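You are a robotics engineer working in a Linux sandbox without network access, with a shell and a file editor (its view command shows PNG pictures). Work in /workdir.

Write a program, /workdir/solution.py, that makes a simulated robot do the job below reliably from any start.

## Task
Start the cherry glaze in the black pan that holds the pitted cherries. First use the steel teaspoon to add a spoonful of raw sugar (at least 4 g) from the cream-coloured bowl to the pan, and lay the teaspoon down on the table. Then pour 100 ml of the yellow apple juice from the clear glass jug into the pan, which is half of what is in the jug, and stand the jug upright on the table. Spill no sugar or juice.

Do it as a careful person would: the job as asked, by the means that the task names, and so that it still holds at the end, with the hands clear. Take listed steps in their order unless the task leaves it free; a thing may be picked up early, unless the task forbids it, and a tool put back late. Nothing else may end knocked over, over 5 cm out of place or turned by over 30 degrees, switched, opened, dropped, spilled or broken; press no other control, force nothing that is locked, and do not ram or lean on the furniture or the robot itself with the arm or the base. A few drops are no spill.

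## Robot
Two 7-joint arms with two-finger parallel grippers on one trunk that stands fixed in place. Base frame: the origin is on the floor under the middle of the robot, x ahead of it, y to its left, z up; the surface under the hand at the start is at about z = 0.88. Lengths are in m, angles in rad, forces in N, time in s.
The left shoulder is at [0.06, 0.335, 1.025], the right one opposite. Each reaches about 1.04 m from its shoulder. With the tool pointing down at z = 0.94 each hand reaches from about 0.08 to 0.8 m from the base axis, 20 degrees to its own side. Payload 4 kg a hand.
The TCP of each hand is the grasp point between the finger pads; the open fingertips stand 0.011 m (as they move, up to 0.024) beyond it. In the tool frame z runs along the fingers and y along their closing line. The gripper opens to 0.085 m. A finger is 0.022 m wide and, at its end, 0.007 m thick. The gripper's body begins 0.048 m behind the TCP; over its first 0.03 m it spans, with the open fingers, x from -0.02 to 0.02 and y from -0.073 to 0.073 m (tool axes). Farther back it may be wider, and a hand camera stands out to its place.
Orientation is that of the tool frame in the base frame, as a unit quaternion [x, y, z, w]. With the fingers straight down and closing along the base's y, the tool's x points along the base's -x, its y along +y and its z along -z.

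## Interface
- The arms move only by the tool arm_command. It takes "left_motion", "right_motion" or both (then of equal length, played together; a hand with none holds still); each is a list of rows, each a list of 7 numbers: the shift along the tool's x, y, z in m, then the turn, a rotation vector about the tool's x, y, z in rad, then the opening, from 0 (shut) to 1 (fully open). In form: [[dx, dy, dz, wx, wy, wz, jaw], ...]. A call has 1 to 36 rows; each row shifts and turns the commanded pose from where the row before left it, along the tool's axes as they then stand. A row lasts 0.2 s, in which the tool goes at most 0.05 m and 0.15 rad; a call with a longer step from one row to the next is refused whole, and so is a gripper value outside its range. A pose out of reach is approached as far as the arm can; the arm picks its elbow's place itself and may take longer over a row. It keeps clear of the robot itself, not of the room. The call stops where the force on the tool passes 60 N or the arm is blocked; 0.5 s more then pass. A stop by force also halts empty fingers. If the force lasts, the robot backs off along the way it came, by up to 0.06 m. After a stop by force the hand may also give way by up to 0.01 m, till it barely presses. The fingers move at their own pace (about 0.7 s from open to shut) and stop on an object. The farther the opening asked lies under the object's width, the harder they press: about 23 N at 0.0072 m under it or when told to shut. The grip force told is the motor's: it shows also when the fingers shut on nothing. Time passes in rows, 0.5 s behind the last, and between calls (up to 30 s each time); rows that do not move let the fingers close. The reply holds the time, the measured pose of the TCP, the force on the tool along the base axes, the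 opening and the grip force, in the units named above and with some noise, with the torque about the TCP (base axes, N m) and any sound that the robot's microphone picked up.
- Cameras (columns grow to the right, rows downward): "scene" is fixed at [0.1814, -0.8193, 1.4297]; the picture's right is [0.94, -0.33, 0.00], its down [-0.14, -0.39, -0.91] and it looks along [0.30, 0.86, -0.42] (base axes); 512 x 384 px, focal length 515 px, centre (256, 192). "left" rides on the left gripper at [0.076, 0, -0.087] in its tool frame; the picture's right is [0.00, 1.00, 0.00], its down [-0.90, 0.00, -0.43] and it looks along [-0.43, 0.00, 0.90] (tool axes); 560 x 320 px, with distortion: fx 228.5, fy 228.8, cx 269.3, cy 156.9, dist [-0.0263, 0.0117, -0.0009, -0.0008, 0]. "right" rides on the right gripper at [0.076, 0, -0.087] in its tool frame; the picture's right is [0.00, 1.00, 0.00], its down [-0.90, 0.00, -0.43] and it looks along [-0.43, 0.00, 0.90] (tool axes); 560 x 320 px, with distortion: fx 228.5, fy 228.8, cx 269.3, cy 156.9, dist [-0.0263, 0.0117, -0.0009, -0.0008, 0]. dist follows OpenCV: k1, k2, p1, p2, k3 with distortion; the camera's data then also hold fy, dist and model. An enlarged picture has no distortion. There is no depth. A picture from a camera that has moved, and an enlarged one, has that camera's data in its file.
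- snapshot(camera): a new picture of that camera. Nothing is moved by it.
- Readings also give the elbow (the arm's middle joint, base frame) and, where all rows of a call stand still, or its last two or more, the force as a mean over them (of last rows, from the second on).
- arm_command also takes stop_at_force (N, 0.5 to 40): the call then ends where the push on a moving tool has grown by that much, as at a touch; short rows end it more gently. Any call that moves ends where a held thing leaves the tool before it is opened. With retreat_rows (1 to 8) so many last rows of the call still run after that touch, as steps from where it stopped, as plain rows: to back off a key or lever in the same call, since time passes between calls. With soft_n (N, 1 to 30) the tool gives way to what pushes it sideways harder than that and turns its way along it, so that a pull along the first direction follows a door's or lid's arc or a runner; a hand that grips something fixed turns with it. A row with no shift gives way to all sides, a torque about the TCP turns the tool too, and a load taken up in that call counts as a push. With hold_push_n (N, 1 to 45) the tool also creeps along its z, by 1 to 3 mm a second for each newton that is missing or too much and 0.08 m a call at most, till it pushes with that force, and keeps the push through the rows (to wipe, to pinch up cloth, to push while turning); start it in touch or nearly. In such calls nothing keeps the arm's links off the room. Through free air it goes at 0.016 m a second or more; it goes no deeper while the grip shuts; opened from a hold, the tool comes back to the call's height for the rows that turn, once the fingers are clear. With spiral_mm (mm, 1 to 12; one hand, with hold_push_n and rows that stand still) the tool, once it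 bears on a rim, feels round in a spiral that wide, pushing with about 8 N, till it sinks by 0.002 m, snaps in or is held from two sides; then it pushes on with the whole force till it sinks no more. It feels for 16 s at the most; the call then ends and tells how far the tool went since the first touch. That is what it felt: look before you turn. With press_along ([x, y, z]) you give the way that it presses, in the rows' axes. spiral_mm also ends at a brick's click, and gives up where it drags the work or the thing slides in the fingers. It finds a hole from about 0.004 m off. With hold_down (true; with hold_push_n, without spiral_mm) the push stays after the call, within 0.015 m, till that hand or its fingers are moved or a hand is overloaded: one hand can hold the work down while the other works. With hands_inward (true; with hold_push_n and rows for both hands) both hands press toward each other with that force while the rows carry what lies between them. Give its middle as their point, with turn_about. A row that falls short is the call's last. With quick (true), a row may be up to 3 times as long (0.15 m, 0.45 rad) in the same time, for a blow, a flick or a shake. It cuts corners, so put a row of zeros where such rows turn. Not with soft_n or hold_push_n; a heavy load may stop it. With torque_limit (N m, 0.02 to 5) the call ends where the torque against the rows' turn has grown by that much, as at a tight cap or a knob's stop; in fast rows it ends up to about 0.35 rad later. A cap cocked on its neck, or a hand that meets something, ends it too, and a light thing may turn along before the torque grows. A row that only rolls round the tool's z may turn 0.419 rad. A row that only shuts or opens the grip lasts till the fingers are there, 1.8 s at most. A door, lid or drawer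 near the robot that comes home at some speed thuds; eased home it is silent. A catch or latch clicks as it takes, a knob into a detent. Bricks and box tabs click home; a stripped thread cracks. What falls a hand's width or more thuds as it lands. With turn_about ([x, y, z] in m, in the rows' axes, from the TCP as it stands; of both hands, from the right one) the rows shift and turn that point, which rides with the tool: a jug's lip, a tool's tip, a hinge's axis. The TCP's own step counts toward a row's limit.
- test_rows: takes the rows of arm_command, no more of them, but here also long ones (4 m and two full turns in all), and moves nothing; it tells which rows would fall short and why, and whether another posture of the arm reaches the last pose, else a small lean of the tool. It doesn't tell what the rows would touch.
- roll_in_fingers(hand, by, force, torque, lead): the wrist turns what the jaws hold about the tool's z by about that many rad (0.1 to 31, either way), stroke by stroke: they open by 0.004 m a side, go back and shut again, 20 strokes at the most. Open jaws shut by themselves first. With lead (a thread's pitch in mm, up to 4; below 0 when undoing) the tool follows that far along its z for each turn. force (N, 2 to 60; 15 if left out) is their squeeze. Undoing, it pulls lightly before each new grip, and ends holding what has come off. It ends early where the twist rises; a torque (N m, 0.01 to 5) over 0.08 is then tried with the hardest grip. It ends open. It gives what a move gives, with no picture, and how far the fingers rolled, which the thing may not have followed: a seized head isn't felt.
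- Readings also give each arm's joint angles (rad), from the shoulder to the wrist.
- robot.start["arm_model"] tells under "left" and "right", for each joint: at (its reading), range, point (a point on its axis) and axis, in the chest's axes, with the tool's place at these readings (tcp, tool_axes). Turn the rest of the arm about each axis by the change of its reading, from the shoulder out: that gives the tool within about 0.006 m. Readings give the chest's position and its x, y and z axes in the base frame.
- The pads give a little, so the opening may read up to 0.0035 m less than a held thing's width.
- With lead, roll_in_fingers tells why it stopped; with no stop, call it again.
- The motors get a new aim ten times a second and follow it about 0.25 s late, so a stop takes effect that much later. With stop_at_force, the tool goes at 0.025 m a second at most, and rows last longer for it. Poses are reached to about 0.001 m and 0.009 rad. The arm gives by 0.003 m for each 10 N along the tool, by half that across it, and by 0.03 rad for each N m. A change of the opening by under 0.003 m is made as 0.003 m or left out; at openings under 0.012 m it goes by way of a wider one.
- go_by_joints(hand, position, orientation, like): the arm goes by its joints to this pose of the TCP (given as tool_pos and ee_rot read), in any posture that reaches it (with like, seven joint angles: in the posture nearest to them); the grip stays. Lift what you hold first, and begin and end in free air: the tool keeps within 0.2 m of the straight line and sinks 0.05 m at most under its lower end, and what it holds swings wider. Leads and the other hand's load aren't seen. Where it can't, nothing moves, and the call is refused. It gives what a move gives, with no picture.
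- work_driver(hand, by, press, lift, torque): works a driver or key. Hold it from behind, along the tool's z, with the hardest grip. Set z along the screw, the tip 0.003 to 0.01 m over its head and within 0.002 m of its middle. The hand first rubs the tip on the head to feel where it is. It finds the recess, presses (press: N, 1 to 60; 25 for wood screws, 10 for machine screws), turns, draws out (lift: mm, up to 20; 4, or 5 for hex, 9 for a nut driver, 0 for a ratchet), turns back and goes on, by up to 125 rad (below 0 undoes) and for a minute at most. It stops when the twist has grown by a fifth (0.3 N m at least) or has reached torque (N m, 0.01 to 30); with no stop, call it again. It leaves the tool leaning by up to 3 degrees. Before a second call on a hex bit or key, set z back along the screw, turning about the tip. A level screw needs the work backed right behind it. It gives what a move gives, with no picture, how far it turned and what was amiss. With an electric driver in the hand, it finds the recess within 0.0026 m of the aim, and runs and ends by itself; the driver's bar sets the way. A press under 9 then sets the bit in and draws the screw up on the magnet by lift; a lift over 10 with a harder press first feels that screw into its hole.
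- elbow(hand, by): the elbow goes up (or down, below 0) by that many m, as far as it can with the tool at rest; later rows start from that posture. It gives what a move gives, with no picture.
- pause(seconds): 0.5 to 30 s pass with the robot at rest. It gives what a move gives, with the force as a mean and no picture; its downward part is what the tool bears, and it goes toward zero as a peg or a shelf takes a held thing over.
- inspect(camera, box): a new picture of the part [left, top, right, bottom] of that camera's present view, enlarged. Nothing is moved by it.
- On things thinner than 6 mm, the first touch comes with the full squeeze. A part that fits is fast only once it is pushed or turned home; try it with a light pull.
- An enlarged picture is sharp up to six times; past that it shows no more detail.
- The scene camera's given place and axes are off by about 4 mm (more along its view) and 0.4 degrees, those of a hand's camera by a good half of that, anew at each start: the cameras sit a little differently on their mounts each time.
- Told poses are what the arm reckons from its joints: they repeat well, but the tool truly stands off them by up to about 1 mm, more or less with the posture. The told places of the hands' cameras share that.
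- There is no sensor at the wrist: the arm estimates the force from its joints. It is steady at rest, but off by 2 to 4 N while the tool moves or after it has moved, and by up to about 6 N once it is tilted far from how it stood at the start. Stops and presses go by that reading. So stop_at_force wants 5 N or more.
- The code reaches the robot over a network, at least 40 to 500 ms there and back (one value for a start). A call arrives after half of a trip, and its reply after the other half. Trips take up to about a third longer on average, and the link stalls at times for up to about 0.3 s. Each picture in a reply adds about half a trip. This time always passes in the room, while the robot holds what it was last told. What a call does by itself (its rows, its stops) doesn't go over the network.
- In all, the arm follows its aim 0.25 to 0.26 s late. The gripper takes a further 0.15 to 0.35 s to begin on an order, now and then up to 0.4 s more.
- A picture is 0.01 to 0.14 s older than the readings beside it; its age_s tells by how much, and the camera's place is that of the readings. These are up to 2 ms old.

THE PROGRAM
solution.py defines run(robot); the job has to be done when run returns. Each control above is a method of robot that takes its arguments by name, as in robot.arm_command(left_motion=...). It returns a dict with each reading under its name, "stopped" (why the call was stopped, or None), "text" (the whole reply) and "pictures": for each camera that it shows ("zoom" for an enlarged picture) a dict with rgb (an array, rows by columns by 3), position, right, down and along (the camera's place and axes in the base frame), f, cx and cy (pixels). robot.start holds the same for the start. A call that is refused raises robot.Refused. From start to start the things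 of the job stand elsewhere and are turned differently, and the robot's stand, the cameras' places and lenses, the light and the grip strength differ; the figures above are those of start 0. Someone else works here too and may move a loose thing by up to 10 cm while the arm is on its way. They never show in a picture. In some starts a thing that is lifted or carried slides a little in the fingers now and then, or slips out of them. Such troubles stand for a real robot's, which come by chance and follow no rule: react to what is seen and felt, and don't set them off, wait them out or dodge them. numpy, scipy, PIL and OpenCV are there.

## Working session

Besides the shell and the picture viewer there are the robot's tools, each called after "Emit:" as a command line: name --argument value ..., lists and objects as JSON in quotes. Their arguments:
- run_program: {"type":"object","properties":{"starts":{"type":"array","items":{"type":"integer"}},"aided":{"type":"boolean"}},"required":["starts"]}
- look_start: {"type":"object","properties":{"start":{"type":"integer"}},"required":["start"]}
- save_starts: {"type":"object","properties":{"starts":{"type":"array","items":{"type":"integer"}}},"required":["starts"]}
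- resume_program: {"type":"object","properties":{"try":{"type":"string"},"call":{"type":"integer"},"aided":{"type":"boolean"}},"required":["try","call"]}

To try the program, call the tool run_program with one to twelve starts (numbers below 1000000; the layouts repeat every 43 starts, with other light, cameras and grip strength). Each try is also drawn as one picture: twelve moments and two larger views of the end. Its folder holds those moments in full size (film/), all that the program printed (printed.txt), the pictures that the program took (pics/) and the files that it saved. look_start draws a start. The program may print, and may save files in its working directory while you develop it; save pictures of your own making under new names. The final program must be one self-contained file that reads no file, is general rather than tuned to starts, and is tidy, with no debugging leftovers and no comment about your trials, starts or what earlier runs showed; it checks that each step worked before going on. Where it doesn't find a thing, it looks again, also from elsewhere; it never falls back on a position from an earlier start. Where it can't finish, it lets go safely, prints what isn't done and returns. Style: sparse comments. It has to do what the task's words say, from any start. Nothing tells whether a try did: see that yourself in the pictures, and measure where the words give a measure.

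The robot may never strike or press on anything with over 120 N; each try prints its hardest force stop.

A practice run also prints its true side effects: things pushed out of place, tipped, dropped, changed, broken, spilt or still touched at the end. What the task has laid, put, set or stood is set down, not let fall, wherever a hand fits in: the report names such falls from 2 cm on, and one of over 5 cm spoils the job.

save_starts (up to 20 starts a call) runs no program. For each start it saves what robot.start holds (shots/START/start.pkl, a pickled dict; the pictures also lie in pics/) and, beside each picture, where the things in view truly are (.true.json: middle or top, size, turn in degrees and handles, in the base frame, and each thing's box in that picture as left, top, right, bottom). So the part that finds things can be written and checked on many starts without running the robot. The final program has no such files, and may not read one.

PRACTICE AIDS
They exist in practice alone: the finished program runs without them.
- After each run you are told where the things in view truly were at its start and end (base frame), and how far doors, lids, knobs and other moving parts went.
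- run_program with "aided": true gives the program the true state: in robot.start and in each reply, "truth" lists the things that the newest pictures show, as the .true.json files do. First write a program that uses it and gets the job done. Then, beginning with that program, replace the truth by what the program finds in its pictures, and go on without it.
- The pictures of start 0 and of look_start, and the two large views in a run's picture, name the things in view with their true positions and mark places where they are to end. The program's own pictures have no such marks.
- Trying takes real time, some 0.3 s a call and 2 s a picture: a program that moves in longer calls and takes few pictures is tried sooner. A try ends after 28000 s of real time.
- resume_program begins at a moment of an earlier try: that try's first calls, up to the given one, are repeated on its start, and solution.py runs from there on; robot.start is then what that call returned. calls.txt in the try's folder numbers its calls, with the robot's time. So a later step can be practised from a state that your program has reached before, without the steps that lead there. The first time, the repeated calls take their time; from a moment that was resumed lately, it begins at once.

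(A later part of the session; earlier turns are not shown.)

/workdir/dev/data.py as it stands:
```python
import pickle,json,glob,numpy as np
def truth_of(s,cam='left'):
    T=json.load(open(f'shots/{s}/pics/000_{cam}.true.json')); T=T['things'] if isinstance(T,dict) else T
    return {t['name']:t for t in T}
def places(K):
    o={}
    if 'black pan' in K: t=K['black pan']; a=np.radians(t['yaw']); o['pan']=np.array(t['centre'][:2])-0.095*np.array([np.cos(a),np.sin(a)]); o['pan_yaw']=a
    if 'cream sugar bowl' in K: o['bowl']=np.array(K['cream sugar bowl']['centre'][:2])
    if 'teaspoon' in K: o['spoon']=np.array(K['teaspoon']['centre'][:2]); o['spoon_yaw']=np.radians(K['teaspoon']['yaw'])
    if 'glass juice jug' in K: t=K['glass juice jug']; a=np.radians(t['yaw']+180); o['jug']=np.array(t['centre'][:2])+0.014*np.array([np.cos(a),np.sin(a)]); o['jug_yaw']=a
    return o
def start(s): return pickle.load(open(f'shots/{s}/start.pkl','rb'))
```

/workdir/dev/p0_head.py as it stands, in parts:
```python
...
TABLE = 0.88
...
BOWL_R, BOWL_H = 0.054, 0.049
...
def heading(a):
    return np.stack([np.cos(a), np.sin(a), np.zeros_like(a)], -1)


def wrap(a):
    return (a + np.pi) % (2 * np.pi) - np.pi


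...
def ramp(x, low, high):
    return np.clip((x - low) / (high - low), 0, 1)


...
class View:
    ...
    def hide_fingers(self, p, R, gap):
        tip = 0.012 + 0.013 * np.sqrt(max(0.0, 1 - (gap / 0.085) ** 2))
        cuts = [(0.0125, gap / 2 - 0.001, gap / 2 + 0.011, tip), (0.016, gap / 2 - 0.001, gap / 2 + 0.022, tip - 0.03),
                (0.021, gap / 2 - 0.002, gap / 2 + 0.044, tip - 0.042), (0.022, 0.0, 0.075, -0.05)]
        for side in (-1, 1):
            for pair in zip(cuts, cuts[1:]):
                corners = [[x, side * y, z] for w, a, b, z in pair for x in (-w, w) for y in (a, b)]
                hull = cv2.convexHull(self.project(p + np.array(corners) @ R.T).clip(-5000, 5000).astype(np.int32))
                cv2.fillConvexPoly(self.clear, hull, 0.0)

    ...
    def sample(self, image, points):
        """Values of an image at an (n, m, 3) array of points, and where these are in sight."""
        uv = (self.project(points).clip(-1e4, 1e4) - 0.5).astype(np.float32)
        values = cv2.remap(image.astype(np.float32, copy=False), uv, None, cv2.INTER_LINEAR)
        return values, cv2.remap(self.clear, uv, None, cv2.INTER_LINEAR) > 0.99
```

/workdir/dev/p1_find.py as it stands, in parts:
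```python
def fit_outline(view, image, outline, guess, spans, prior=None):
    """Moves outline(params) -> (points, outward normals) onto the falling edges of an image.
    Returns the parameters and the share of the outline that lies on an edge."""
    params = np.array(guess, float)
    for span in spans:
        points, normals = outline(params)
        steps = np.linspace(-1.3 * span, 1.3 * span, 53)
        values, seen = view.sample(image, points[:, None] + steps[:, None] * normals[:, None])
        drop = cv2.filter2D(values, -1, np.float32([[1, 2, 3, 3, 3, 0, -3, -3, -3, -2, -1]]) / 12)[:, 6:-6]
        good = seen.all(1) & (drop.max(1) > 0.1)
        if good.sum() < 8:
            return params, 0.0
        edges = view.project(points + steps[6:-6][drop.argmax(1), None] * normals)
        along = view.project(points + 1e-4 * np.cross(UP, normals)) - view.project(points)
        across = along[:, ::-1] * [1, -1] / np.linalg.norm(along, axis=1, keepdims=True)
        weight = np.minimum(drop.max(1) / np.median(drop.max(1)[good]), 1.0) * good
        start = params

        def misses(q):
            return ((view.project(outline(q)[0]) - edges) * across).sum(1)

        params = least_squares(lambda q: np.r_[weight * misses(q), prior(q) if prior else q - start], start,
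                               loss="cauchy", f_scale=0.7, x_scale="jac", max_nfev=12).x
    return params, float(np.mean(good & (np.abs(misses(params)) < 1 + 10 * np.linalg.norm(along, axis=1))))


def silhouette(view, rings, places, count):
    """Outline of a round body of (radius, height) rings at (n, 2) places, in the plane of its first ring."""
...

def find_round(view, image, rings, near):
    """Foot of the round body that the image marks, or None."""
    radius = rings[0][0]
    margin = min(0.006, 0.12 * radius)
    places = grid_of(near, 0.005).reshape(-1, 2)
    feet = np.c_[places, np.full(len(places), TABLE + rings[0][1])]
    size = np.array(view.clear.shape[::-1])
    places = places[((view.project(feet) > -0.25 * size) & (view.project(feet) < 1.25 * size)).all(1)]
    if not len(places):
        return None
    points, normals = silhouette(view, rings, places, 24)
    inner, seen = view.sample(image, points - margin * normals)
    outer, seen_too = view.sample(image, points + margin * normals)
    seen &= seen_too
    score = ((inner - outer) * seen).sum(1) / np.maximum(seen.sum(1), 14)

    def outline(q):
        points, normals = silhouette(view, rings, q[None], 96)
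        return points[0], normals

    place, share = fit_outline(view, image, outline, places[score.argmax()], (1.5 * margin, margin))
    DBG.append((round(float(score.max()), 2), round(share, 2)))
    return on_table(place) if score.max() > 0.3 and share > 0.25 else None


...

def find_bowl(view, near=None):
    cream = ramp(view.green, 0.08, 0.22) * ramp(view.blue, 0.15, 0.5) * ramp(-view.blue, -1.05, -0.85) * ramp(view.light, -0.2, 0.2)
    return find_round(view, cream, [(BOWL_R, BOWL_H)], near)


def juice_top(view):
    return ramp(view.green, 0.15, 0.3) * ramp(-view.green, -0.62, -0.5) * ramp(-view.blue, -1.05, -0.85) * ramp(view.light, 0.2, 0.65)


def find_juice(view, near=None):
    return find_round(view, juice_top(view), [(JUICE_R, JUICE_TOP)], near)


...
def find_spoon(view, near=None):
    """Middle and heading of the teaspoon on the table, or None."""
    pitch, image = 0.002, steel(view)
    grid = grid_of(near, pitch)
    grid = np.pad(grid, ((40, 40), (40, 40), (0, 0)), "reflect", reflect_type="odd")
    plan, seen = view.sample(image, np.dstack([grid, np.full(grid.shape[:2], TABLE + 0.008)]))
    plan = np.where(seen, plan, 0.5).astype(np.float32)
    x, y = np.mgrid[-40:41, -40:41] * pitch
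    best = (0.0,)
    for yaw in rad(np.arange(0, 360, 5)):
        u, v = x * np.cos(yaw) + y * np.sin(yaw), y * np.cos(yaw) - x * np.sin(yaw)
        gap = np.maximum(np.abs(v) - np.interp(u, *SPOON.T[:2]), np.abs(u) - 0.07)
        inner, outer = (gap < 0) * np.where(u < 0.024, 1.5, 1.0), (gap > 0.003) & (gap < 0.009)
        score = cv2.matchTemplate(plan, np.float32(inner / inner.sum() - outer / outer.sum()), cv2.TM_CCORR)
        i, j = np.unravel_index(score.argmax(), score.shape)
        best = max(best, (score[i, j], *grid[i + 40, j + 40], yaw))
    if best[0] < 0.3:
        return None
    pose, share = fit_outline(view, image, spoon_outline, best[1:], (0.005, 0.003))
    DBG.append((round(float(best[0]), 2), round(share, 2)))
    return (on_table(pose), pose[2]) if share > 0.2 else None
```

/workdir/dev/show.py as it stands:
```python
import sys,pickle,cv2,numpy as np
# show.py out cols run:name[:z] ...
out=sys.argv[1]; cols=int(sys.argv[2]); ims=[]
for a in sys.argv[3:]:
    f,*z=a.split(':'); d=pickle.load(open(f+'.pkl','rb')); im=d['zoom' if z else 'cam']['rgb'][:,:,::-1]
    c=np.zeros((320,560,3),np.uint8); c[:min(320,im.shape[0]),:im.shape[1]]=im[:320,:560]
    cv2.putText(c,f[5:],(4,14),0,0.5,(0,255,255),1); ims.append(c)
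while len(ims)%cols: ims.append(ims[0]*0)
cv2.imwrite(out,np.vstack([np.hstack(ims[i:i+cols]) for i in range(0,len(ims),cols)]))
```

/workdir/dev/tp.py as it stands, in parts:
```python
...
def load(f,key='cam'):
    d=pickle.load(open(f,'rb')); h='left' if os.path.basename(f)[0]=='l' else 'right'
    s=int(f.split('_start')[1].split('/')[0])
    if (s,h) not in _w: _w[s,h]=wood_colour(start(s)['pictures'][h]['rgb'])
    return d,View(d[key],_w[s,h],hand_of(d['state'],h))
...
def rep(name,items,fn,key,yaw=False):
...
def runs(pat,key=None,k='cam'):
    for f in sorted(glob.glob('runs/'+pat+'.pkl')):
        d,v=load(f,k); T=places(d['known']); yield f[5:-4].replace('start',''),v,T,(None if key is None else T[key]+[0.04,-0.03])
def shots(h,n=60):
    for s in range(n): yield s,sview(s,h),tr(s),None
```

```bash
cd /workdir; python3 - <<'EOF'
s=open('dev/p1_find.py').read()
s=s.replace("""    return params, float(np.mean(good & (np.abs(misses(params)) < 1 + 10 * np.linalg.norm(along, axis=1))))""","""    close = np.abs(misses(params)) < 1 + 15 * np.linalg.norm(along, axis=1)
    return params, np.sum(good & close) / max(seen.all(1).sum(), 0.5 * len(points))""")
s=s.replace("and the share of the outline that lies on an edge","and the share of the outline in sight that lies on an edge")
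s=s.replace("if score.max() > 0.3 and share > 0.25 else None","if score.max() > 0.5 and share > 0.45 else None")
s=s.replace("""    return find_round(view, cream, [(BOWL_R, BOWL_H)], near)""","""    return find_round(view, cream * (1 - juice_top(view) * ramp(view.green, 0.29, 0.34)), [(BOWL_R, BOWL_H)], near)""")
s=s.replace("if best[0] < 0.3:","if best[0] < 0.64:").replace("if share > 0.2 else None","if share > 0.5 else None")
open('dev/p1_find.py','w').write(s)
s=open('v/t1.py').read()
s=s.replace("def fp(","""rep('bowl scene',shots('scene',43),find_bowl,'bowl')
rep('bowl survey',runs('02[01]*/l_survey'),find_bowl,'bowl')
rep('juice scene',shots('scene',43),find_juice,'jug')
rep('juice survey',runs('02[013]*/r_survey'),find_juice,'jug')
rep('juice lo',runs('023*/r_?jug_lo0','jug'),find_juice,'jug')
rep('spoon survey',runs('02[01]*/l_survey'),find_spoon,'spoon',1)
rep('spoon hi',runs('02[01]*/l_spoon_hi?','spoon'),find_spoon,'spoon',1)
rep('spoon lo',runs('02[01]*/l_spoon_lo?','spoon'),find_spoon,'spoon',1)
def fp(""")
open('v/t1.py','w').write(s)
EOF
python3 v/t1.py
```

```text
pan scene n 42 mean [-0.1  0.5] sd [6.8 5.1] max [17.7 12.5] qmin [0.56, 0.53] qmed [0.72, 0.73] t 0.29 BAD 1 [(9, 'none', (0.49, np.float64(0.83)))]
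pan left n 43 mean [1.1 0.3] sd [2.2 2.6] max [5.8 8.2] qmin [0.78, 0.68] qmed [0.87, 0.94] t 0.37 BAD 0 []
pan survey n 24 mean [0.4 1.3] sd [2.8 2.7] max [5.8 5.4] qmin [0.79, 0.66] qmed [0.88, 0.98] t 0.35 BAD 0 []
pan l_pan n 21 mean [-0.3 -0.4] sd [1.9 2.1] max [3.6 4.5] qmin [0.7, 0.54] qmed [0.71, 0.81] t 0.05 BAD 3 [('020_3/l_pan', 'none', (0.71, np.float64(0.44))), ('021_3/l_pan', 'none', (0.71, np.float64(0.44))), ('021_41/l_pan', 'none', (0.71, np.float64(0.42)))]
pan l_watch n 24 mean [-0.1  0.7] sd [2.9 2.9] max [4.7 6.5] qmin [0.65, 0.6] qmed [0.81, 0.78] t 0.04 BAD 0 []
bowl hi n 24 mean [0.2 0.1] sd [1.9 1.3] max [3.3 3. ] qmin [0.79, 0.79] qmed [0.82, 0.81] t 0.04 BAD 0 []
bowl mid n 23 mean [0.2 0.2] sd [1.8 1.7] max [3.1 3.3] qmin [0.63, 0.48] qmed [0.99, 0.99] t 0.04 BAD 1 [('020_22/l_bowl_mid', 'none', (0.72, np.float64(0.44)))]
bowl scene n 35 mean [0.3 0.1] sd [6.9 5.8] max [16.6 16.9] qmin [0.52, 0.55] qmed [0.73, 0.93] t 0.23 BAD 8 [(5, 'none', (0.47, np.float64(0.93))), (9, [0.0, 22.0], (0.5, np.float64(0.53))), (13, [-23.0, 12.0], (0.7, np.float64(0.95))), (23, [6.0, 21.0], (0.5, np.float64(0.47))), (25, [124.0, 311.0], (0.57, np.float64(0.68))), (30, 'none', (0.46, np.float64(0.8)))]
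bowl survey n 24 mean [-2.   1.4] sd [2.7 2. ] max [6.6 4.5] qmin [0.78, 0.73] qmed [0.93, 0.94] t 0.35 BAD 0 []
juice scene n 42 mean [-3.1 -3. ] sd [7.5 6.5] max [18.4 19.8] qmin [0.65, 0.66] qmed [0.84, 0.98] t 0.24 BAD 1 [(38, [6.0, -27.0], (0.71, np.float64(0.78)))]
juice survey n 32 mean [ 1.6 -2.1] sd [2.1 1.4] max [6.1 4.7] qmin [0.7, 0.75] qmed [0.81, 0.92] t 0.14 BAD 0 []
juice lo n 21 mean [ 0.2 -2.1] sd [1.2 0.8] max [2.2 3.9] qmin [0.72, 0.77] qmed [0.83, 1.0] t 0.04 BAD 0 []
spoon survey n 24 mean [-0.8  0.3 -0. ] sd [2.6 2.6 1.3] max [4.2 6.4 2.9] qmin [0.73, 0.76] qmed [0.9, 1.0] t 0.40 BAD 0 []
spoon hi n 29 mean [-0.6 -0.3 -0. ] sd [2.  2.  0.7] max [4.6 4.6 1.5] qmin [0.74, 0.87] qmed [0.92, 0.97] t 0.10 BAD 0 []
spoon lo n 25 mean [-0.2 -0.1  0.1] sd [2.  2.1 0.6] max [4.5 4.2 1.5] qmin [0.69, 0.85] qmed [0.86, 0.97] t 0.09 BAD 4 [('020_27/l_spoon_lo0', 'none', (0, 0)), ('020_3/l_spoon_lo0', 'none', (0, 0)), ('020_41/l_spoon_lo0', 'none', (0, 0)), ('021_41/l_spoon_lo0', 'none', (0, 0))]
FP bowl in r_survey 32 top rejected 0.27 0 []
FP bowl in right 43 top rejected 0.49 0 []
FP bowl in left 43 top rejected 0.42 0 []
FP juice in left 43 top rejected 0.44 0 []
FP juice in right 43 top rejected 0.49 0 []
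FP juice in l_survey 24 top rejected 0.41 0 []
FP spoon in r_survey 32 top rejected 0 0 []
FP spoon in right 43 top rejected 0 0 []
FP spoon in left 43 top rejected 0 0 []
FP spoon in scene 43 top rejected 0 1 [(34, [47.0, -20.0], (0.68, np.float64(0.54)))]
FP pan in r_survey 32 top rejected 0.45 0 []
FP pan in spoon_hi 24 top rejected 0.41 0 []
```

```bash
cd /workdir; cat > v/t2.py <<'EOF'
exec(open('dev/tp.py').read())
def ring(v,c,r,z):
    P=np.r_[c,TABLE+z]+r*heading(np.linspace(0,6.283,60))[None]
    return np.array([np.median(v.sample(m,P)[0][v.sample(m,P)[1]]) for m in (v.green,v.blue,v.light)])
np.set_printoptions(precision=2,suppress=True,linewidth=170)
def stat(name,L):
    L=np.array([l for l in L if np.isfinite(l).all()]); print(name,len(L),'min',L.min(0),'p10',np.percentile(L,10,0),'p90',np.percentile(L,90,0),'max',L.max(0))
import warnings; warnings.simplefilter('ignore')
for nm,it in (('left0',lambda:shots('left')),('hi',lambda:runs('02[01]*/l_bowl_hi')),('mid',lambda:runs('02[01]*/l_bowl_mid')),('scene',lambda:shots('scene'))):
    I=list(it())
    stat(nm+' rim',[ring(v,T['bowl'],0.049,0.045) for _,v,T,_ in I])
    stat(nm+' sugar',[ring(v,T['bowl'],0.022,0.025) for _,v,T,_ in I])
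    stat(nm+' out',[ring(v,T['bowl'],0.066,0.045) for _,v,T,_ in I])
for nm,it in (('right0',lambda:shots('right')),('survey',lambda:runs('02[013]*/r_survey')),('lo',lambda:runs('023*/r_?jug_lo0')),('scene',lambda:shots('scene'))):
    I=list(it())
    stat(nm+' juice',[ring(v,T['jug'],0.025,0.049) for _,v,T,_ in I])
    stat(nm+' juice out',[ring(v,T['jug'],0.045,0.049) for _,v,T,_ in I])
ims=[]
for f in ['020_start22/l_bowl_mid','020_start3/l_pan']:
    d,v=load('runs/'+f+'.pkl'); ims.append(d['cam']['rgb'][:,:,::-1])
    m=ramp(v.green, 0.08, 0.22) * ramp(v.blue, 0.15, 0.5) * ramp(-v.blue, -1.05, -0.85) * ramp(v.light, -0.2, 0.2) if 'bowl' in f else np.maximum(ramp(-v.light, 0.6, 1.6), ramp(v.blue, 0.3, 0.8) * ramp(-v.light, -0.4, 0.0))
    ims.append(np.dstack([m*255,m*255,m*255*v.clear+(1-v.clear)*100]).astype(np.uint8))
cv2.imwrite('v/a.png',np.vstack([np.hstack(ims[:2]),np.hstack(ims[2:])]))
EOF
python3 v/t2.py
```

```text
left0 rim 60 min [0.25 0.55 0.45] p10 [0.25 0.58 0.48] p90 [0.28 0.73 0.57] max [0.4  0.8  0.62]
left0 sugar 60 min [0.13 0.1  0.01] p10 [0.13 0.13 0.04] p90 [0.15 0.21 0.13] max [0.16 0.25 0.15]
left0 out 60 min [-0.02 -0.2  -0.23] p10 [-0.02 -0.15 -0.17] p90 [ 0.01 -0.04 -0.03] max [0.02 0.01 0.04]
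hi rim 24 min [0.24 0.55 0.37] p10 [0.26 0.57 0.44] p90 [0.28 0.71 0.6 ] max [0.29 0.76 0.66]
hi sugar 24 min [ 0.13  0.12 -0.05] p10 [ 0.13  0.15 -0.03] p90 [0.15 0.22 0.15] max [0.15 0.23 0.23]
hi out 24 min [-0.   -0.11 -0.15] p10 [ 0.01 -0.05 -0.13] p90 [0.02 0.02 0.03] max [0.02 0.03 0.07]
mid rim 24 min [0.25 0.57 0.3 ] p10 [0.26 0.57 0.39] p90 [0.28 0.72 0.62] max [0.29 0.72 0.66]
mid sugar 24 min [ 0.12  0.09 -0.17] p10 [ 0.14  0.18 -0.13] p90 [0.2  0.44 0.12] max [0.21 0.5  0.23]
mid out 24 min [-0.   -0.11 -0.19] p10 [ 0.   -0.06 -0.14] p90 [0.02 0.02 0.04] max [0.02 0.03 0.16]
scene rim 60 min [0.13 0.34 0.09] p10 [0.23 0.51 0.37] p90 [0.29 0.79 0.65] max [0.37 0.86 0.72]
scene sugar 60 min [ 0.1   0.13 -0.13] p10 [0.15 0.22 0.1 ] p90 [0.19 0.48 0.33] max [0.26 0.62 0.39]
scene out 60 min [-0.02 -0.3  -0.13] p10 [-0.   -0.21 -0.08] p90 [0.1  0.28 0.14] max [0.15 0.56 0.22]
right0 juice 56 min [0.33 0.43 0.53] p10 [0.34 0.49 0.62] p90 [0.37 0.7  0.76] max [0.42 0.76 0.79]
right0 juice out 57 min [ 0.04 -0.07 -0.05] p10 [ 0.1   0.01 -0.03] p90 [0.24 0.24 0.23] max [0.31 0.51 0.33]
survey juice 32 min [0.32 0.52 0.6 ] p10 [0.33 0.55 0.62] p90 [0.35 0.65 0.76] max [0.4  0.66 0.83]
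survey juice out 32 min [ 0.07 -0.22 -0.17] p10 [ 0.08 -0.19 -0.12] p90 [ 0.12 -0.08  0.03] max [ 0.17 -0.05  0.1 ]
lo juice 21 min [0.32 0.63 0.6 ] p10 [0.32 0.63 0.61] p90 [0.35 0.73 0.8 ] max [0.38 0.77 0.83]
lo juice out 21 min [0.21 0.12 0.08] p10 [0.23 0.18 0.17] p90 [0.26 0.31 0.33] max [0.26 0.33 0.38]
scene juice 60 min [0.31 0.34 0.57] p10 [0.33 0.4  0.66] p90 [0.38 0.59 0.79] max [0.44 0.84 0.85]
scene juice out 60 min [ 0.04 -0.21 -0.12] p10 [ 0.11 -0.08  0.03] p90 [0.27 0.31 0.43] max [0.47 1.08 0.7 ]
```

View /workdir/v/a.png

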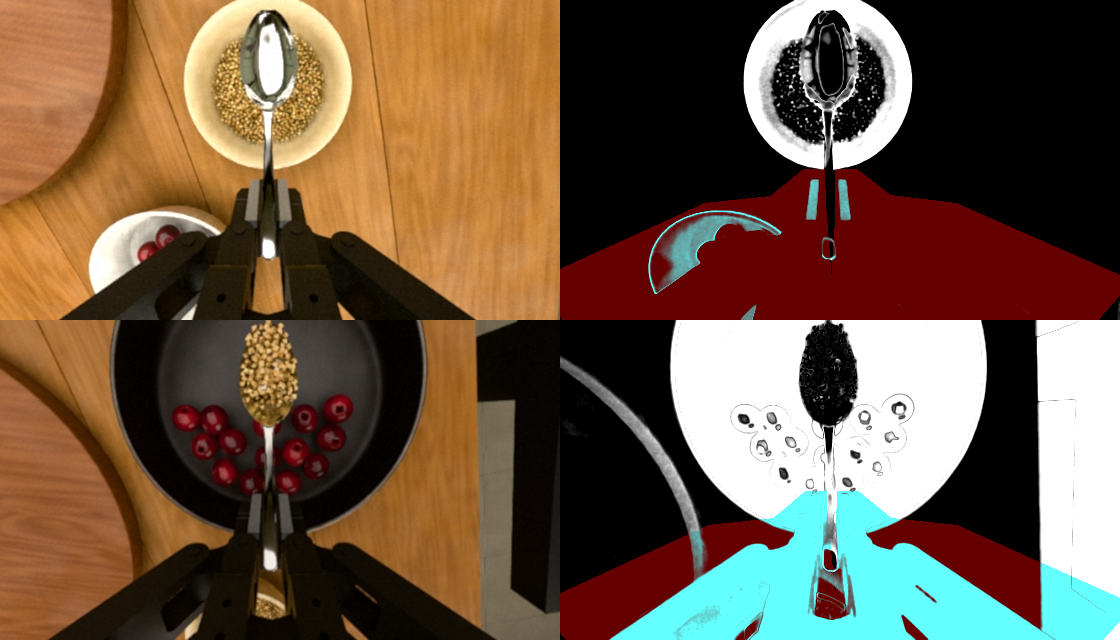

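```bash
cd /workdir; python3 - <<'EOF'
s=open('dev/p1_find.py').read()
s=s.replace("""def find_round(view, image, rings, near):
    \"\"\"Foot of the round body that the image marks, or None.\"\"\"""","""def find_round(view, image, rings, near, contents=None):
    \"\"\"Foot of the round body that the image marks, or None. contents: (image, radius, height) of what it holds.\"\"\"""")
s=s.replace("""
    def outline(q):
        points, normals = silhouette(view, rings, q[None], 96)
        return points[0], normals

    place, share = fit_outline(view, image, outline, places[score.argmax()], (1.5 * margin, margin))
""","""    if contents is not None:
        spots = np.c_[places, np.full(len(places), TABLE + contents[2])][:, None] + contents[1] * normals
        score *= ramp(view.sample(contents[0], spots)[0].mean(1), 0.1, 0.3)

    def outline(q):
        points, normals = silhouette(view, rings, q[None, :2], 96)
        return points[0] + q[2] * normals, normals

    place, share = fit_outline(view, image, outline, [*places[score.argmax()], 0], (1.5 * margin, margin),
                               lambda q: [1000 * q[2]])
""")
s=s.replace("""    return find_round(view, cream * (1 - juice_top(view) * ramp(view.green, 0.29, 0.34)), [(BOWL_R, BOWL_H)], near)""","""    return find_round(view, cream, [(BOWL_R, BOWL_H)], near, (sugar(view), 0.025, 0.025))""")
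s=s.replace("""def find_bowl(""","""def sugar(view):
    green, blue = cv2.blur(view.green, (3, 3)), cv2.blur(view.blue, (3, 3))
    return (green > 0.07) & (green < 0.24) & (blue > -0.1) & (blue < 0.48) & (view.light > -0.9)


def find_bowl(""")
s=s.replace("round(share, 2)","round(float(share), 2)")
open('dev/p1_find.py','w').write(s)
s=open('dev/p0_head.py').read()
a=s.index("        cuts = [("); b=s.index("        for side in (-1, 1):")
s=s[:a]+"""        cuts = [(0.0125, gap / 2 - 0.001, gap / 2 + 0.010, tip), (0.013, gap / 2 - 0.001, gap / 2 + 0.017, tip - 0.032),
                (0.018, gap / 2 - 0.002, gap / 2 + 0.028, tip - 0.046), (0.02, 0.0, 0.065, -0.055)]
"""+s[b:]
open('dev/p0_head.py','w').write(s)
EOF
cat > v/t2.py <<'EOF'
exec(open('dev/tp.py').read())
ims=[]
for f in ['020_start22/l_bowl_mid','020_start3/l_survey','020_start3/l_spoon_lo0','023_start5/r_0jug_lo0','023_start9/r_0t58','020_start9/l_bowl_hi']:
    d,v=load('runs/'+f+'.pkl'); im=d['cam']['rgb'][:,:,::-1].copy(); im=(255*(im/255)**0.6).astype(np.uint8)
    cs,_=cv2.findContours((v.clear<0.5).astype(np.uint8),cv2.RETR_LIST,cv2.CHAIN_APPROX_NONE); cv2.drawContours(im,cs,-1,(0,255,0),1); ims.append(im)
cv2.imwrite('v/a.png',np.vstack([np.hstack(ims[:3]),np.hstack(ims[3:])]))
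EOF
python3 v/t2.py; python3 v/t1.py
```

```text
pan scene n 42 mean [0.9 0.8] sd [7.8 5.6] max [18.3 12.8] qmin [0.56, 0.57] qmed [0.72, 0.8] t 0.29 BAD 1 [(9, 'none', (0.49, 0.89))]
pan left n 43 mean [0.3 0.6] sd [2.4 2.6] max [5.3 7.6] qmin [0.74, 0.65] qmed [0.88, 0.95] t 0.38 BAD 0 []
pan survey n 24 mean [-0.2  1.5] sd [3.  2.7] max [7.1 5.2] qmin [0.83, 0.87] qmed [0.9, 0.98] t 0.35 BAD 0 []
pan l_pan n 24 mean [0.3 0.3] sd [2.  1.4] max [3.4 3.3] qmin [0.76, 0.9] qmed [0.86, 0.94] t 0.05 BAD 0 []
pan l_watch n 24 mean [-2.2  4.4] sd [2.7 3.4] max [ 5.3 10.1] qmin [0.65, 0.84] qmed [0.81, 0.96] t 0.05 BAD 0 []
bowl hi n 24 mean [0.3 0.3] sd [1.8 1.5] max [3.1 3.3] qmin [0.8, 0.81] qmed [0.83, 0.82] t 0.05 BAD 0 []
bowl mid n 24 mean [0.3 0.5] sd [1.8 1.4] max [3.1 3.3] qmin [0.95, 0.97] qmed [1.0, 0.99] t 0.04 BAD 0 []
bowl scene n 41 mean [0.1 0.2] sd [7.2 5.9] max [17.  16.2] qmin [0.54, 0.83] qmed [0.84, 1.0] t 0.28 BAD 2 [(9, [-2.0, 29.0], (0.51, 0.78)), (13, [-20.0, 12.0], (0.74, 0.95))]
bowl survey n 24 mean [-1.7  1. ] sd [2.8 2.1] max [5.9 5. ] qmin [0.89, 0.88] qmed [0.95, 0.96] t 0.36 BAD 0 []
juice scene n 42 mean [-2.9 -2.8] sd [7.2 6.5] max [18.1 19.7] qmin [0.65, 0.67] qmed [0.84, 0.99] t 0.23 BAD 1 [(38, [6.0, -26.0], (0.71, 0.79))]
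juice survey n 32 mean [ 2. -2.] sd [2.2 1.4] max [6.2 4.6] qmin [0.7, 0.88] qmed [0.82, 0.96] t 0.15 BAD 0 []
juice lo n 21 mean [ 0.3 -2.5] sd [1.2 1.3] max [2.2 6. ] qmin [0.72, 0.71] qmed [0.83, 0.99] t 0.04 BAD 0 []
spoon survey n 24 mean [-0.8  0.3 -0. ] sd [2.6 2.6 1.3] max [4.2 6.4 2.9] qmin [0.73, 0.76] qmed [0.9, 1.0] t 0.42 BAD 0 []
spoon hi n 29 mean [-0.6 -0.3 -0. ] sd [2.  2.  0.7] max [4.6 4.6 1.5] qmin [0.74, 0.87] qmed [0.92, 0.97] t 0.10 BAD 0 []
spoon lo n 25 mean [-0.2 -0.1  0.1] sd [2.  2.1 0.6] max [4.5 4.2 1.5] qmin [0.74, 0.85] qmed [0.86, 0.97] t 0.09 BAD 4 [('020_27/l_spoon_lo0', 'none', (0, 0)), ('020_3/l_spoon_lo0', 'none', (0, 0)), ('020_41/l_spoon_lo0', 'none', (0, 0)), ('021_41/l_spoon_lo0', 'none', (0, 0))]
FP bowl in r_survey 32 top rejected 0.25 0 []
FP bowl in right 43 top rejected 0.21 0 []
FP bowl in left 43 top rejected 0 0 []
FP juice in left 43 top rejected 0.44 0 []
FP juice in right 43 top rejected 0.42 0 []
FP juice in l_survey 24 top rejected 0.48 0 []
FP spoon in r_survey 32 top rejected 0 0 []
FP spoon in right 43 top rejected 0 0 []
FP spoon in left 43 top rejected 0 0 []
FP spoon in scene 43 top rejected 0 1 [(34, [47.0, -20.0], (0.68, 0.54))]
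FP pan in r_survey 32 top rejected 0.45 0 []
FP pan in spoon_hi 24 top rejected 0.47 0 []
```

View /workdir/v/a.png

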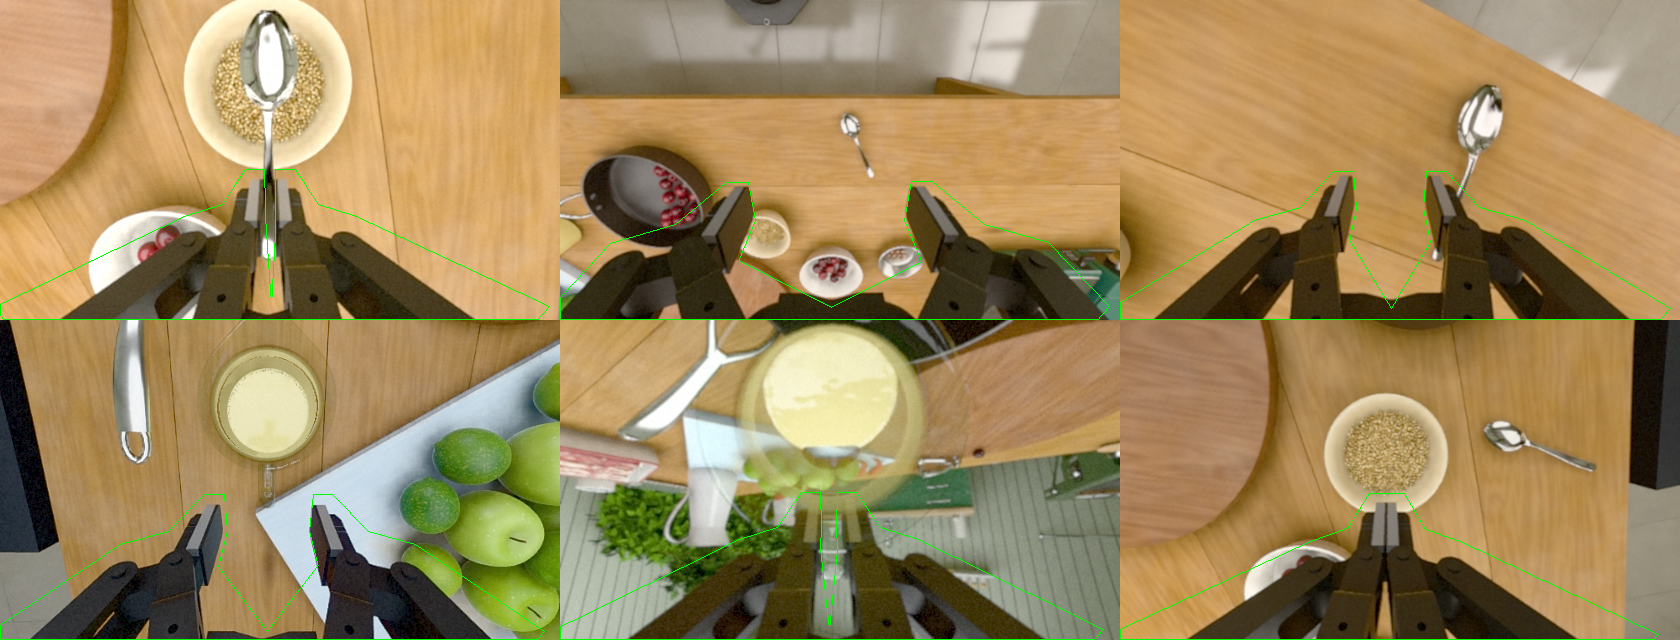

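```bash
cd /workdir; cat > v/t2.py <<'EOF'
exec(open('dev/tp.py').read())
ims=[]
F=sorted(glob.glob('runs/023*/r_0jug_lo0.pkl'))+sorted(glob.glob('runs/023*/r_2jug_lo0.pkl'))[:4]
for f in F:
    d,v=load(f,'zoom'); J=find_juice(v,places(d['known'])['jug'])
    x,y=np.mgrid[0.095:-0.095:-0.0006,0.095:-0.095:-0.0006]
    P=np.dstack([J[0]+x,J[1]+y,0*x+TABLE+0.115])
    v.clear[:]=1
    im=np.dstack([v.sample(d['zoom']['rgb'][...,k],P)[0] for k in (2,1,0)]).astype(np.uint8); cv2.putText(im,f[5:-4],(2,12),0,0.45,(0,255,255)); ims.append(im)
    print(f,d['zoom']['rgb'].shape,round(np.degrees(places(d['known'])['jug_yaw'])))
cv2.imwrite('v/a.png',np.vstack([np.hstack(ims[i:i+4]) for i in (0,4,8)]))
EOF
python3 v/t2.py
```

```text
runs/023_start13/r_0jug_lo0.pkl (318, 560, 3) 90
runs/023_start22/r_0jug_lo0.pkl (318, 560, 3) 90
runs/023_start27/r_0jug_lo0.pkl (318, 560, 3) 90
runs/023_start28/r_0jug_lo0.pkl (318, 560, 3) 90
runs/023_start36/r_0jug_lo0.pkl (318, 560, 3) 90
runs/023_start41/r_0jug_lo0.pkl (318, 560, 3) 90
runs/023_start5/r_0jug_lo0.pkl (318, 560, 3) 90
runs/023_start9/r_0jug_lo0.pkl (318, 560, 3) 90
runs/023_start22/r_2jug_lo0.pkl (318, 560, 3) 92
runs/023_start27/r_2jug_lo0.pkl (318, 560, 3) 81
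runs/023_start28/r_2jug_lo0.pkl (318, 560, 3) 90
runs/023_start41/r_2jug_lo0.pkl (318, 560, 3) 72
```

View /workdir/v/a.png

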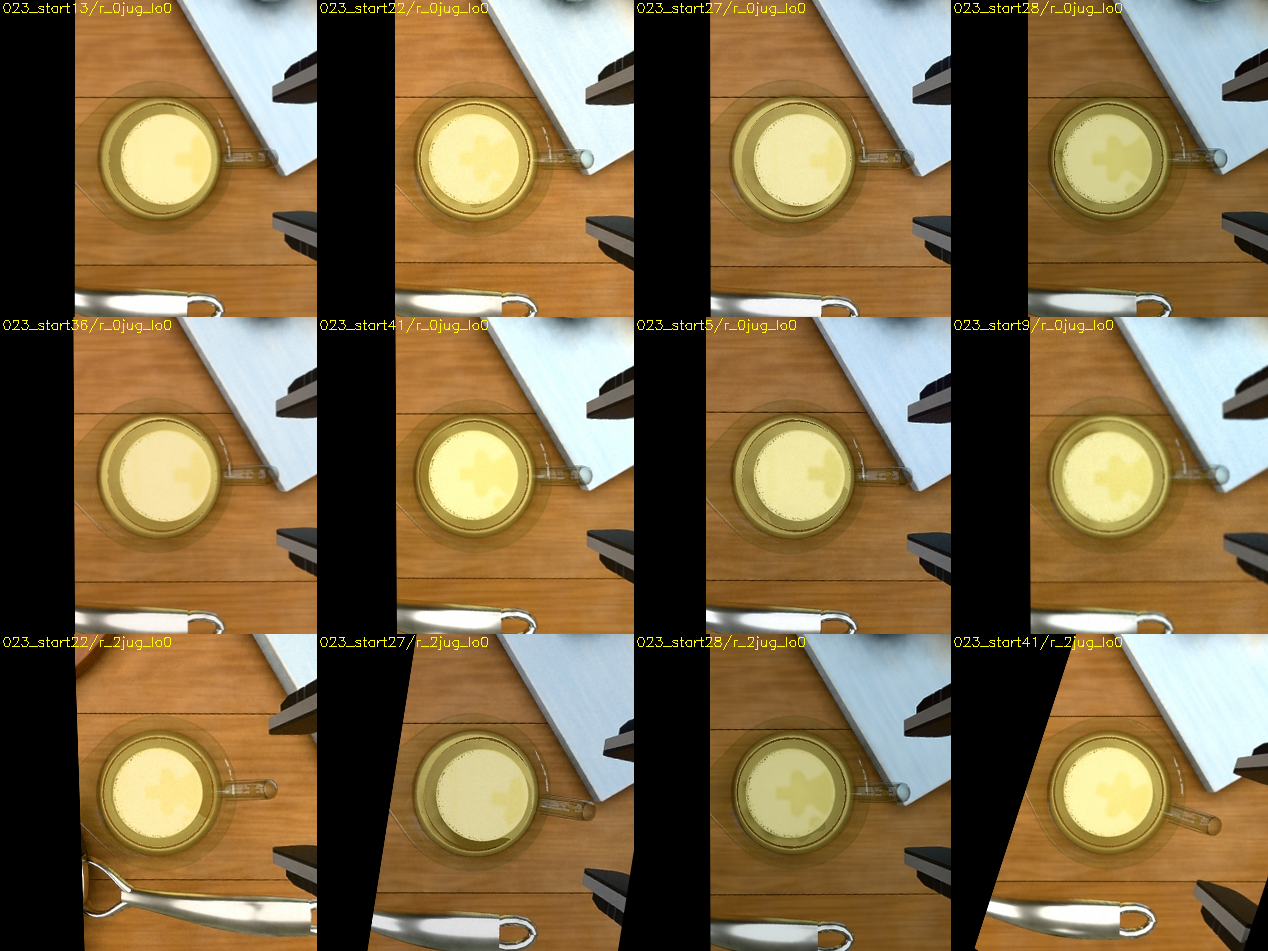

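```bash
cd /workdir; cat > dev/p2_jug.py <<'EOF'


def handle_scores(view, foot):
    """For each heading of the spout, how much the far side looks like the glass handle: a faint bar with two edges."""
    yaws = rad(np.arange(0, 360, 2))
    r, side = np.linspace(0.048, 0.070, 23), np.arange(-0.012, 0.0121, 0.0005)
    spots = (foot - r[:, None, None] * heading(yaws)[:, None, None] + side[:, None] * heading(yaws + np.pi / 2)[:, None, None]
             + np.interp(r, [0.048, 0.058, 0.07], [0.117, 0.119, 0.112])[:, None, None] * UP)
    edges, busy = 0, 0
    for image in (view.light, view.blue):
        values, seen = (a.reshape(spots.shape[:3]) for a in view.sample(image, spots.reshape(-1, len(side), 3)))
        step = np.where(seen[..., 3:] & seen[..., :-3], values[..., 3:] - values[..., :-3], 0)
        edges = edges + np.minimum(np.abs(step), 0.15).mean(1)
        busy = busy + np.abs(step).max(2).mean(1)
    at = side[1:-2] + 0.00025
    left, right = (edges[:, np.abs(at - s) < 0.0016].max(1) for s in (-0.0055, 0.0055))
    outside = edges[:, np.abs(at) > 0.009].mean(1)
    return yaws, np.minimum(left, right) - outside, busy
EOF
cat > v/t2.py <<'EOF'
exec(open('dev/tp.py').read())
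for pat,k in (('023*/r_?jug_lo0','zoom'),('023*/r_?jug_lo0','cam'),('023*/r_?end','cam'),('02[01]*/r_jug_hi0','zoom'),('02[01]*/r_jug_lo0','cam'),('02[01]*/r_end','zoom'),('02[01]*/r_survey','zoom')):
    out=[]
    for tag,v,T,near in runs(pat,'jug',k):
        J=find_juice(v,near)
        if J is None: out.append((999,0,0,0)); continue
        y,s,b=handle_scores(v,J); i=s.argmax(); far=np.abs(wrap(y-y[i]))>rad(20)
        out.append((np.degrees(wrap(y[i]-T['jug_yaw'])),s[i],s[far].max(),b[i]))
    o=np.array(out); print(pat,k,'err',o[:,0].round().astype(int).tolist()); print('   best',(o[:,1]*100).round().astype(int).tolist()); print('   2nd ',(o[:,2]*100).round().astype(int).tolist(),'busy',o[:,3].min().round(2),o[:,3].max().round(2))
EOF
python3 v/t2.py
```

```text
023*/r_?jug_lo0 zoom err [0, -2, -1, 0, 0, 0, -1, 0, 0, 0, 0, -1, 0, 1, 0, 0, -2, -2, -2, 0, 0]
   best [12, 14, 14, 17, 17, 19, 19, 13, 14, 15, 17, 15, 13, 17, 21, 17, 16, 17, 9, 11, 12]
   2nd  [5, 4, 5, 7, 4, 5, 4, 4, 4, 4, 5, 6, 3, 3, 5, 6, 5, 5, 3, 3, 3] busy 0.85 1.59
023*/r_?jug_lo0 cam err [-2, -2, -3, 0, -2, 0, -1, -2, 0, 0, 0, -1, 0, 1, 0, -2, -2, -2, -2, -2, 2]
   best [13, 14, 12, 16, 14, 15, 16, 11, 11, 14, 13, 14, 8, 16, 21, 16, 14, 16, 9, 8, 7]
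   2nd  [5, 4, 5, 6, 6, 6, 4, 3, 3, 5, 6, 6, 4, 5, 5, 7, 5, 7, 4, 3, 3] busy 0.62 1.06
023*/r_?end cam err [-1, -2, -2, -2, -1, -1, 0, 0, -2, -1, 1, 0, 0, 0, -2, -2, -2, -2, 3]
   best [11, 13, 20, 16, 15, 19, 13, 16, 15, 14, 12, 18, 20, 18, 15, 17, 9, 7, 10]
   2nd  [5, 5, 7, 5, 3, 4, 5, 4, 4, 5, 3, 4, 6, 5, 6, 5, 5, 4, 3] busy 0.59 1.1
02[01]*/r_jug_hi0 zoom err [0, -2, -2, 0, 0, -2, 0, -2, 0, 0, 0, 0, 0, -2, 0, 0, -2, 0, 0, -2, 0, -2, 0, 2]
   best [16, 15, 12, 16, 13, 13, 16, 12, 13, 13, 13, 11, 14, 15, 12, 11, 13, 15, 15, 13, 15, 12, 14, 13]
   2nd  [8, 6, 7, 8, 8, 6, 6, 5, 6, 9, 6, 8, 8, 6, 7, 6, 9, 7, 8, 5, 6, 7, 6, 9] busy 0.84 1.37
02[01]*/r_jug_lo0 cam err [-2, 0, -2, 0, -2, 0, 0, -2, 0, 2, -2, 0, -2, -2, 0, 0, -2, -2, -2, -2, 0, 0, 0, 0]
   best [15, 14, 16, 17, 15, 13, 16, 16, 17, 14, 14, 13, 16, 13, 13, 17, 15, 15, 16, 15, 15, 16, 17, 14]
   2nd  [5, 5, 4, 5, 7, 4, 6, 5, 7, 7, 6, 5, 5, 7, 6, 5, 6, 7, 6, 5, 5, 5, 7, 5] busy 0.7 1.09
02[01]*/r_end zoom err [0, -2, 0, -2, -2, 1, 0, -2, 2, -2, 0, 0, 0, 0, 999, 999, 999, 999, 999, 86, 999, 0, -1, 999]
   best [14, 14, 12, 15, 14, 19, 13, 15, 12, 14, 14, 13, 13, 15, 0, 0, 0, 0, 0, 7, 0, 19, 12, 0]
   2nd  [6, 7, 7, 8, 9, 6, 5, 7, 6, 8, 8, 8, 7, 7, 0, 0, 0, 0, 0, 7, 0, 13, 8, 0] busy 0.0 1.41
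02[01]*/r_survey zoom err [-22, -12, 90, -10, 86, -64, 0, -64, -24, -2, -8, 0, -22, -12, -12, -12, 90, -106, 86, -64, 0, -64, -24, -2]
   best [9, 6, 10, 5, 10, 7, 9, 9, 10, 12, 9, 10, 9, 7, 7, 7, 11, 4, 10, 8, 9, 9, 10, 13]
   2nd  [8, 5, 7, 5, 9, 6, 9, 7, 8, 5, 7, 6, 8, 5, 6, 7, 7, 4, 9, 7, 8, 8, 9, 5] busy 0.25 1.46
```

```bash
cd /workdir; cat dev/vol.py; python3 dev/show.py v/a.png 3 runs/021_start0/{r_t62,r_p74,r_p78,r_pour,r_lev1,r_end} runs/023_start{9/r_0t58,22/r_0t58,28/r_0t58,13/r_0t58,27/r_0t58,36/r_0t48}
```

```text
import numpy as np
Z=np.array([0.005,0.085,0.100,0.117,0.135]); R=np.array([0.0385,0.0385,0.0365,0.034,0.037])
def held(th,head):
    t=np.radians(th); z=np.linspace(0.005,0.117,200); r=np.interp(z,Z,R)
    H=0.117*np.cos(t)-0.034*np.sin(t)+head
    x0=np.clip((z*np.cos(t)-H)/np.sin(t),-r,r)
    A=r*r*np.arccos(x0/r)-x0*np.sqrt(r*r-x0*x0)
    return np.trapezoid(A,z)*1e6
if __name__=='__main__':
    for h in (0,0.003,0.004,0.005): print(h,[(t,round(held(t,h))) for t in (60,64,66,68,70,72,74,76,78,80,82,84)])Traceback (most recent call last):
  File "/workdir/dev/show.py", line 5, in <module>
    f,*z=a.split(':'); d=pickle.load(open(f+'.pkl','rb')); im=d['zoom' if z else 'cam']['rgb'][:,:,::-1]
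                                     ~~~~^^^^^^^^^^^^^^^
FileNotFoundError: [Errno 2] No such file or directory: 'runs/023_start13/r_0t58.pkl'
```

View /workdir/v/a.png

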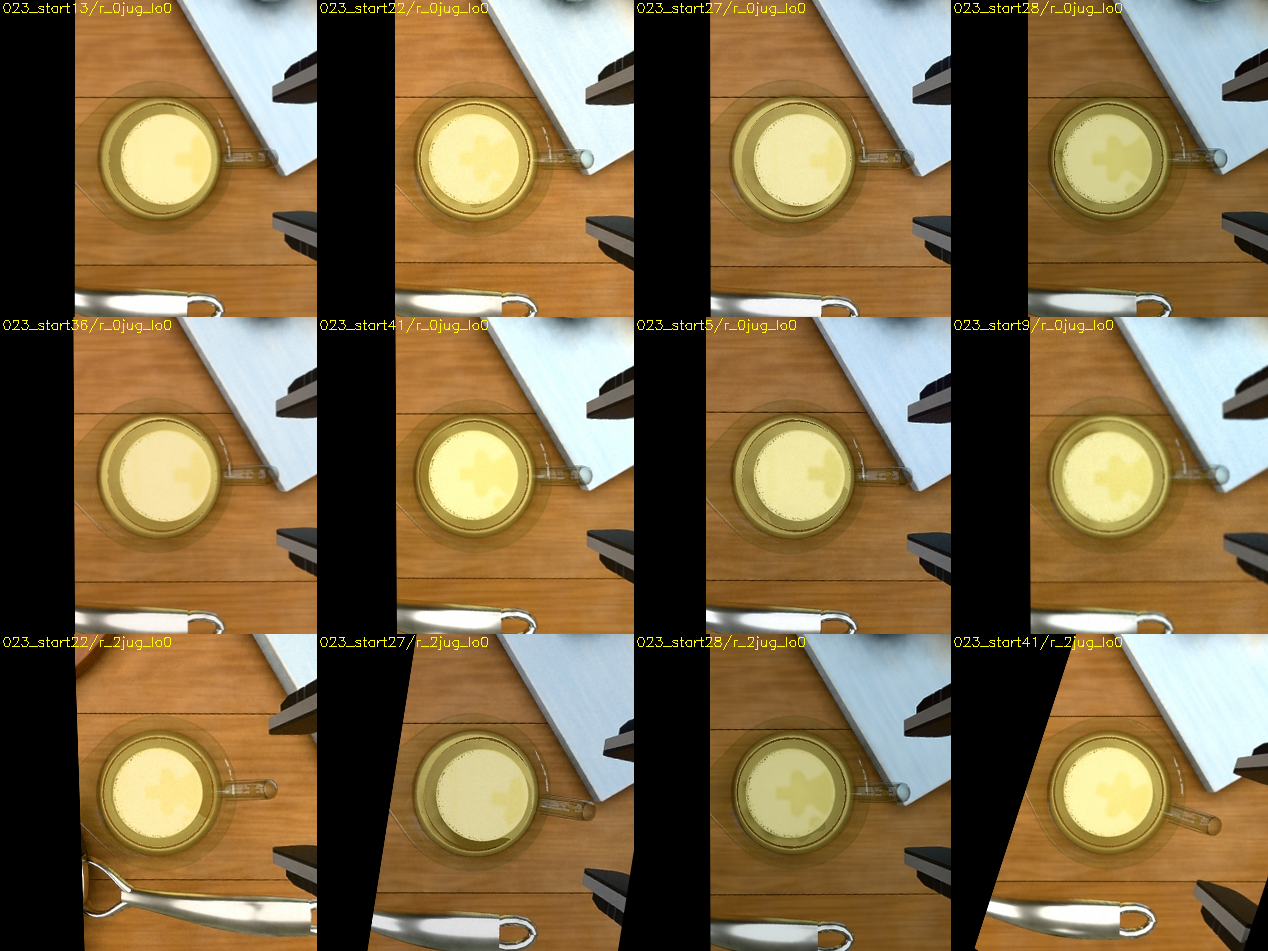

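```bash
cd /workdir; ls runs/023*/r_?t58.pkl | tr '\n' ' '; python3 dev/show.py v/a.png 3 runs/021_start0/{r_t62,r_p74,r_p78,r_pour,r_lev1,r_end} runs/023_start{9/r_0t58,22/r_0t58,28/r_0t58,13/r_1t58,27/r_0t58,36/r_0t48}
```

```text
runs/023_start22/r_0t58.pkl runs/023_start22/r_2t58.pkl runs/023_start27/r_0t58.pkl runs/023_start27/r_1t58.pkl runs/023_start27/r_2t58.pkl runs/023_start28/r_0t58.pkl runs/023_start28/r_1t58.pkl runs/023_start28/r_2t58.pkl runs/023_start36/r_0t58.pkl runs/023_start41/r_0t58.pkl runs/023_start41/r_1t58.pkl runs/023_start41/r_2t58.pkl runs/023_start5/r_0t58.pkl runs/023_start5/r_1t58.pkl runs/023_start5/r_2t58.pkl runs/023_start9/r_0t58.pkl runs/023_start9/r_1t58.pkl runs/023_start9/r_2t58.pkl Traceback (most recent call last):
  File "/workdir/dev/show.py", line 5, in <module>
    f,*z=a.split(':'); d=pickle.load(open(f+'.pkl','rb')); im=d['zoom' if z else 'cam']['rgb'][:,:,::-1]
                                     ~~~~^^^^^^^^^^^^^^^
FileNotFoundError: [Errno 2] No such file or directory: 'runs/023_start13/r_1t58.pkl'
```

```bash
cd /workdir; python3 dev/show.py v/a.png 3 runs/021_start0/{r_t62,r_p74,r_p78,r_pour,r_lev1,r_end} runs/023_start{9/r_0t58,22/r_0t58,28/r_0t58,41/r_1t58,27/r_0t58,36/r_0t48}
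```

```text
(no output)
```

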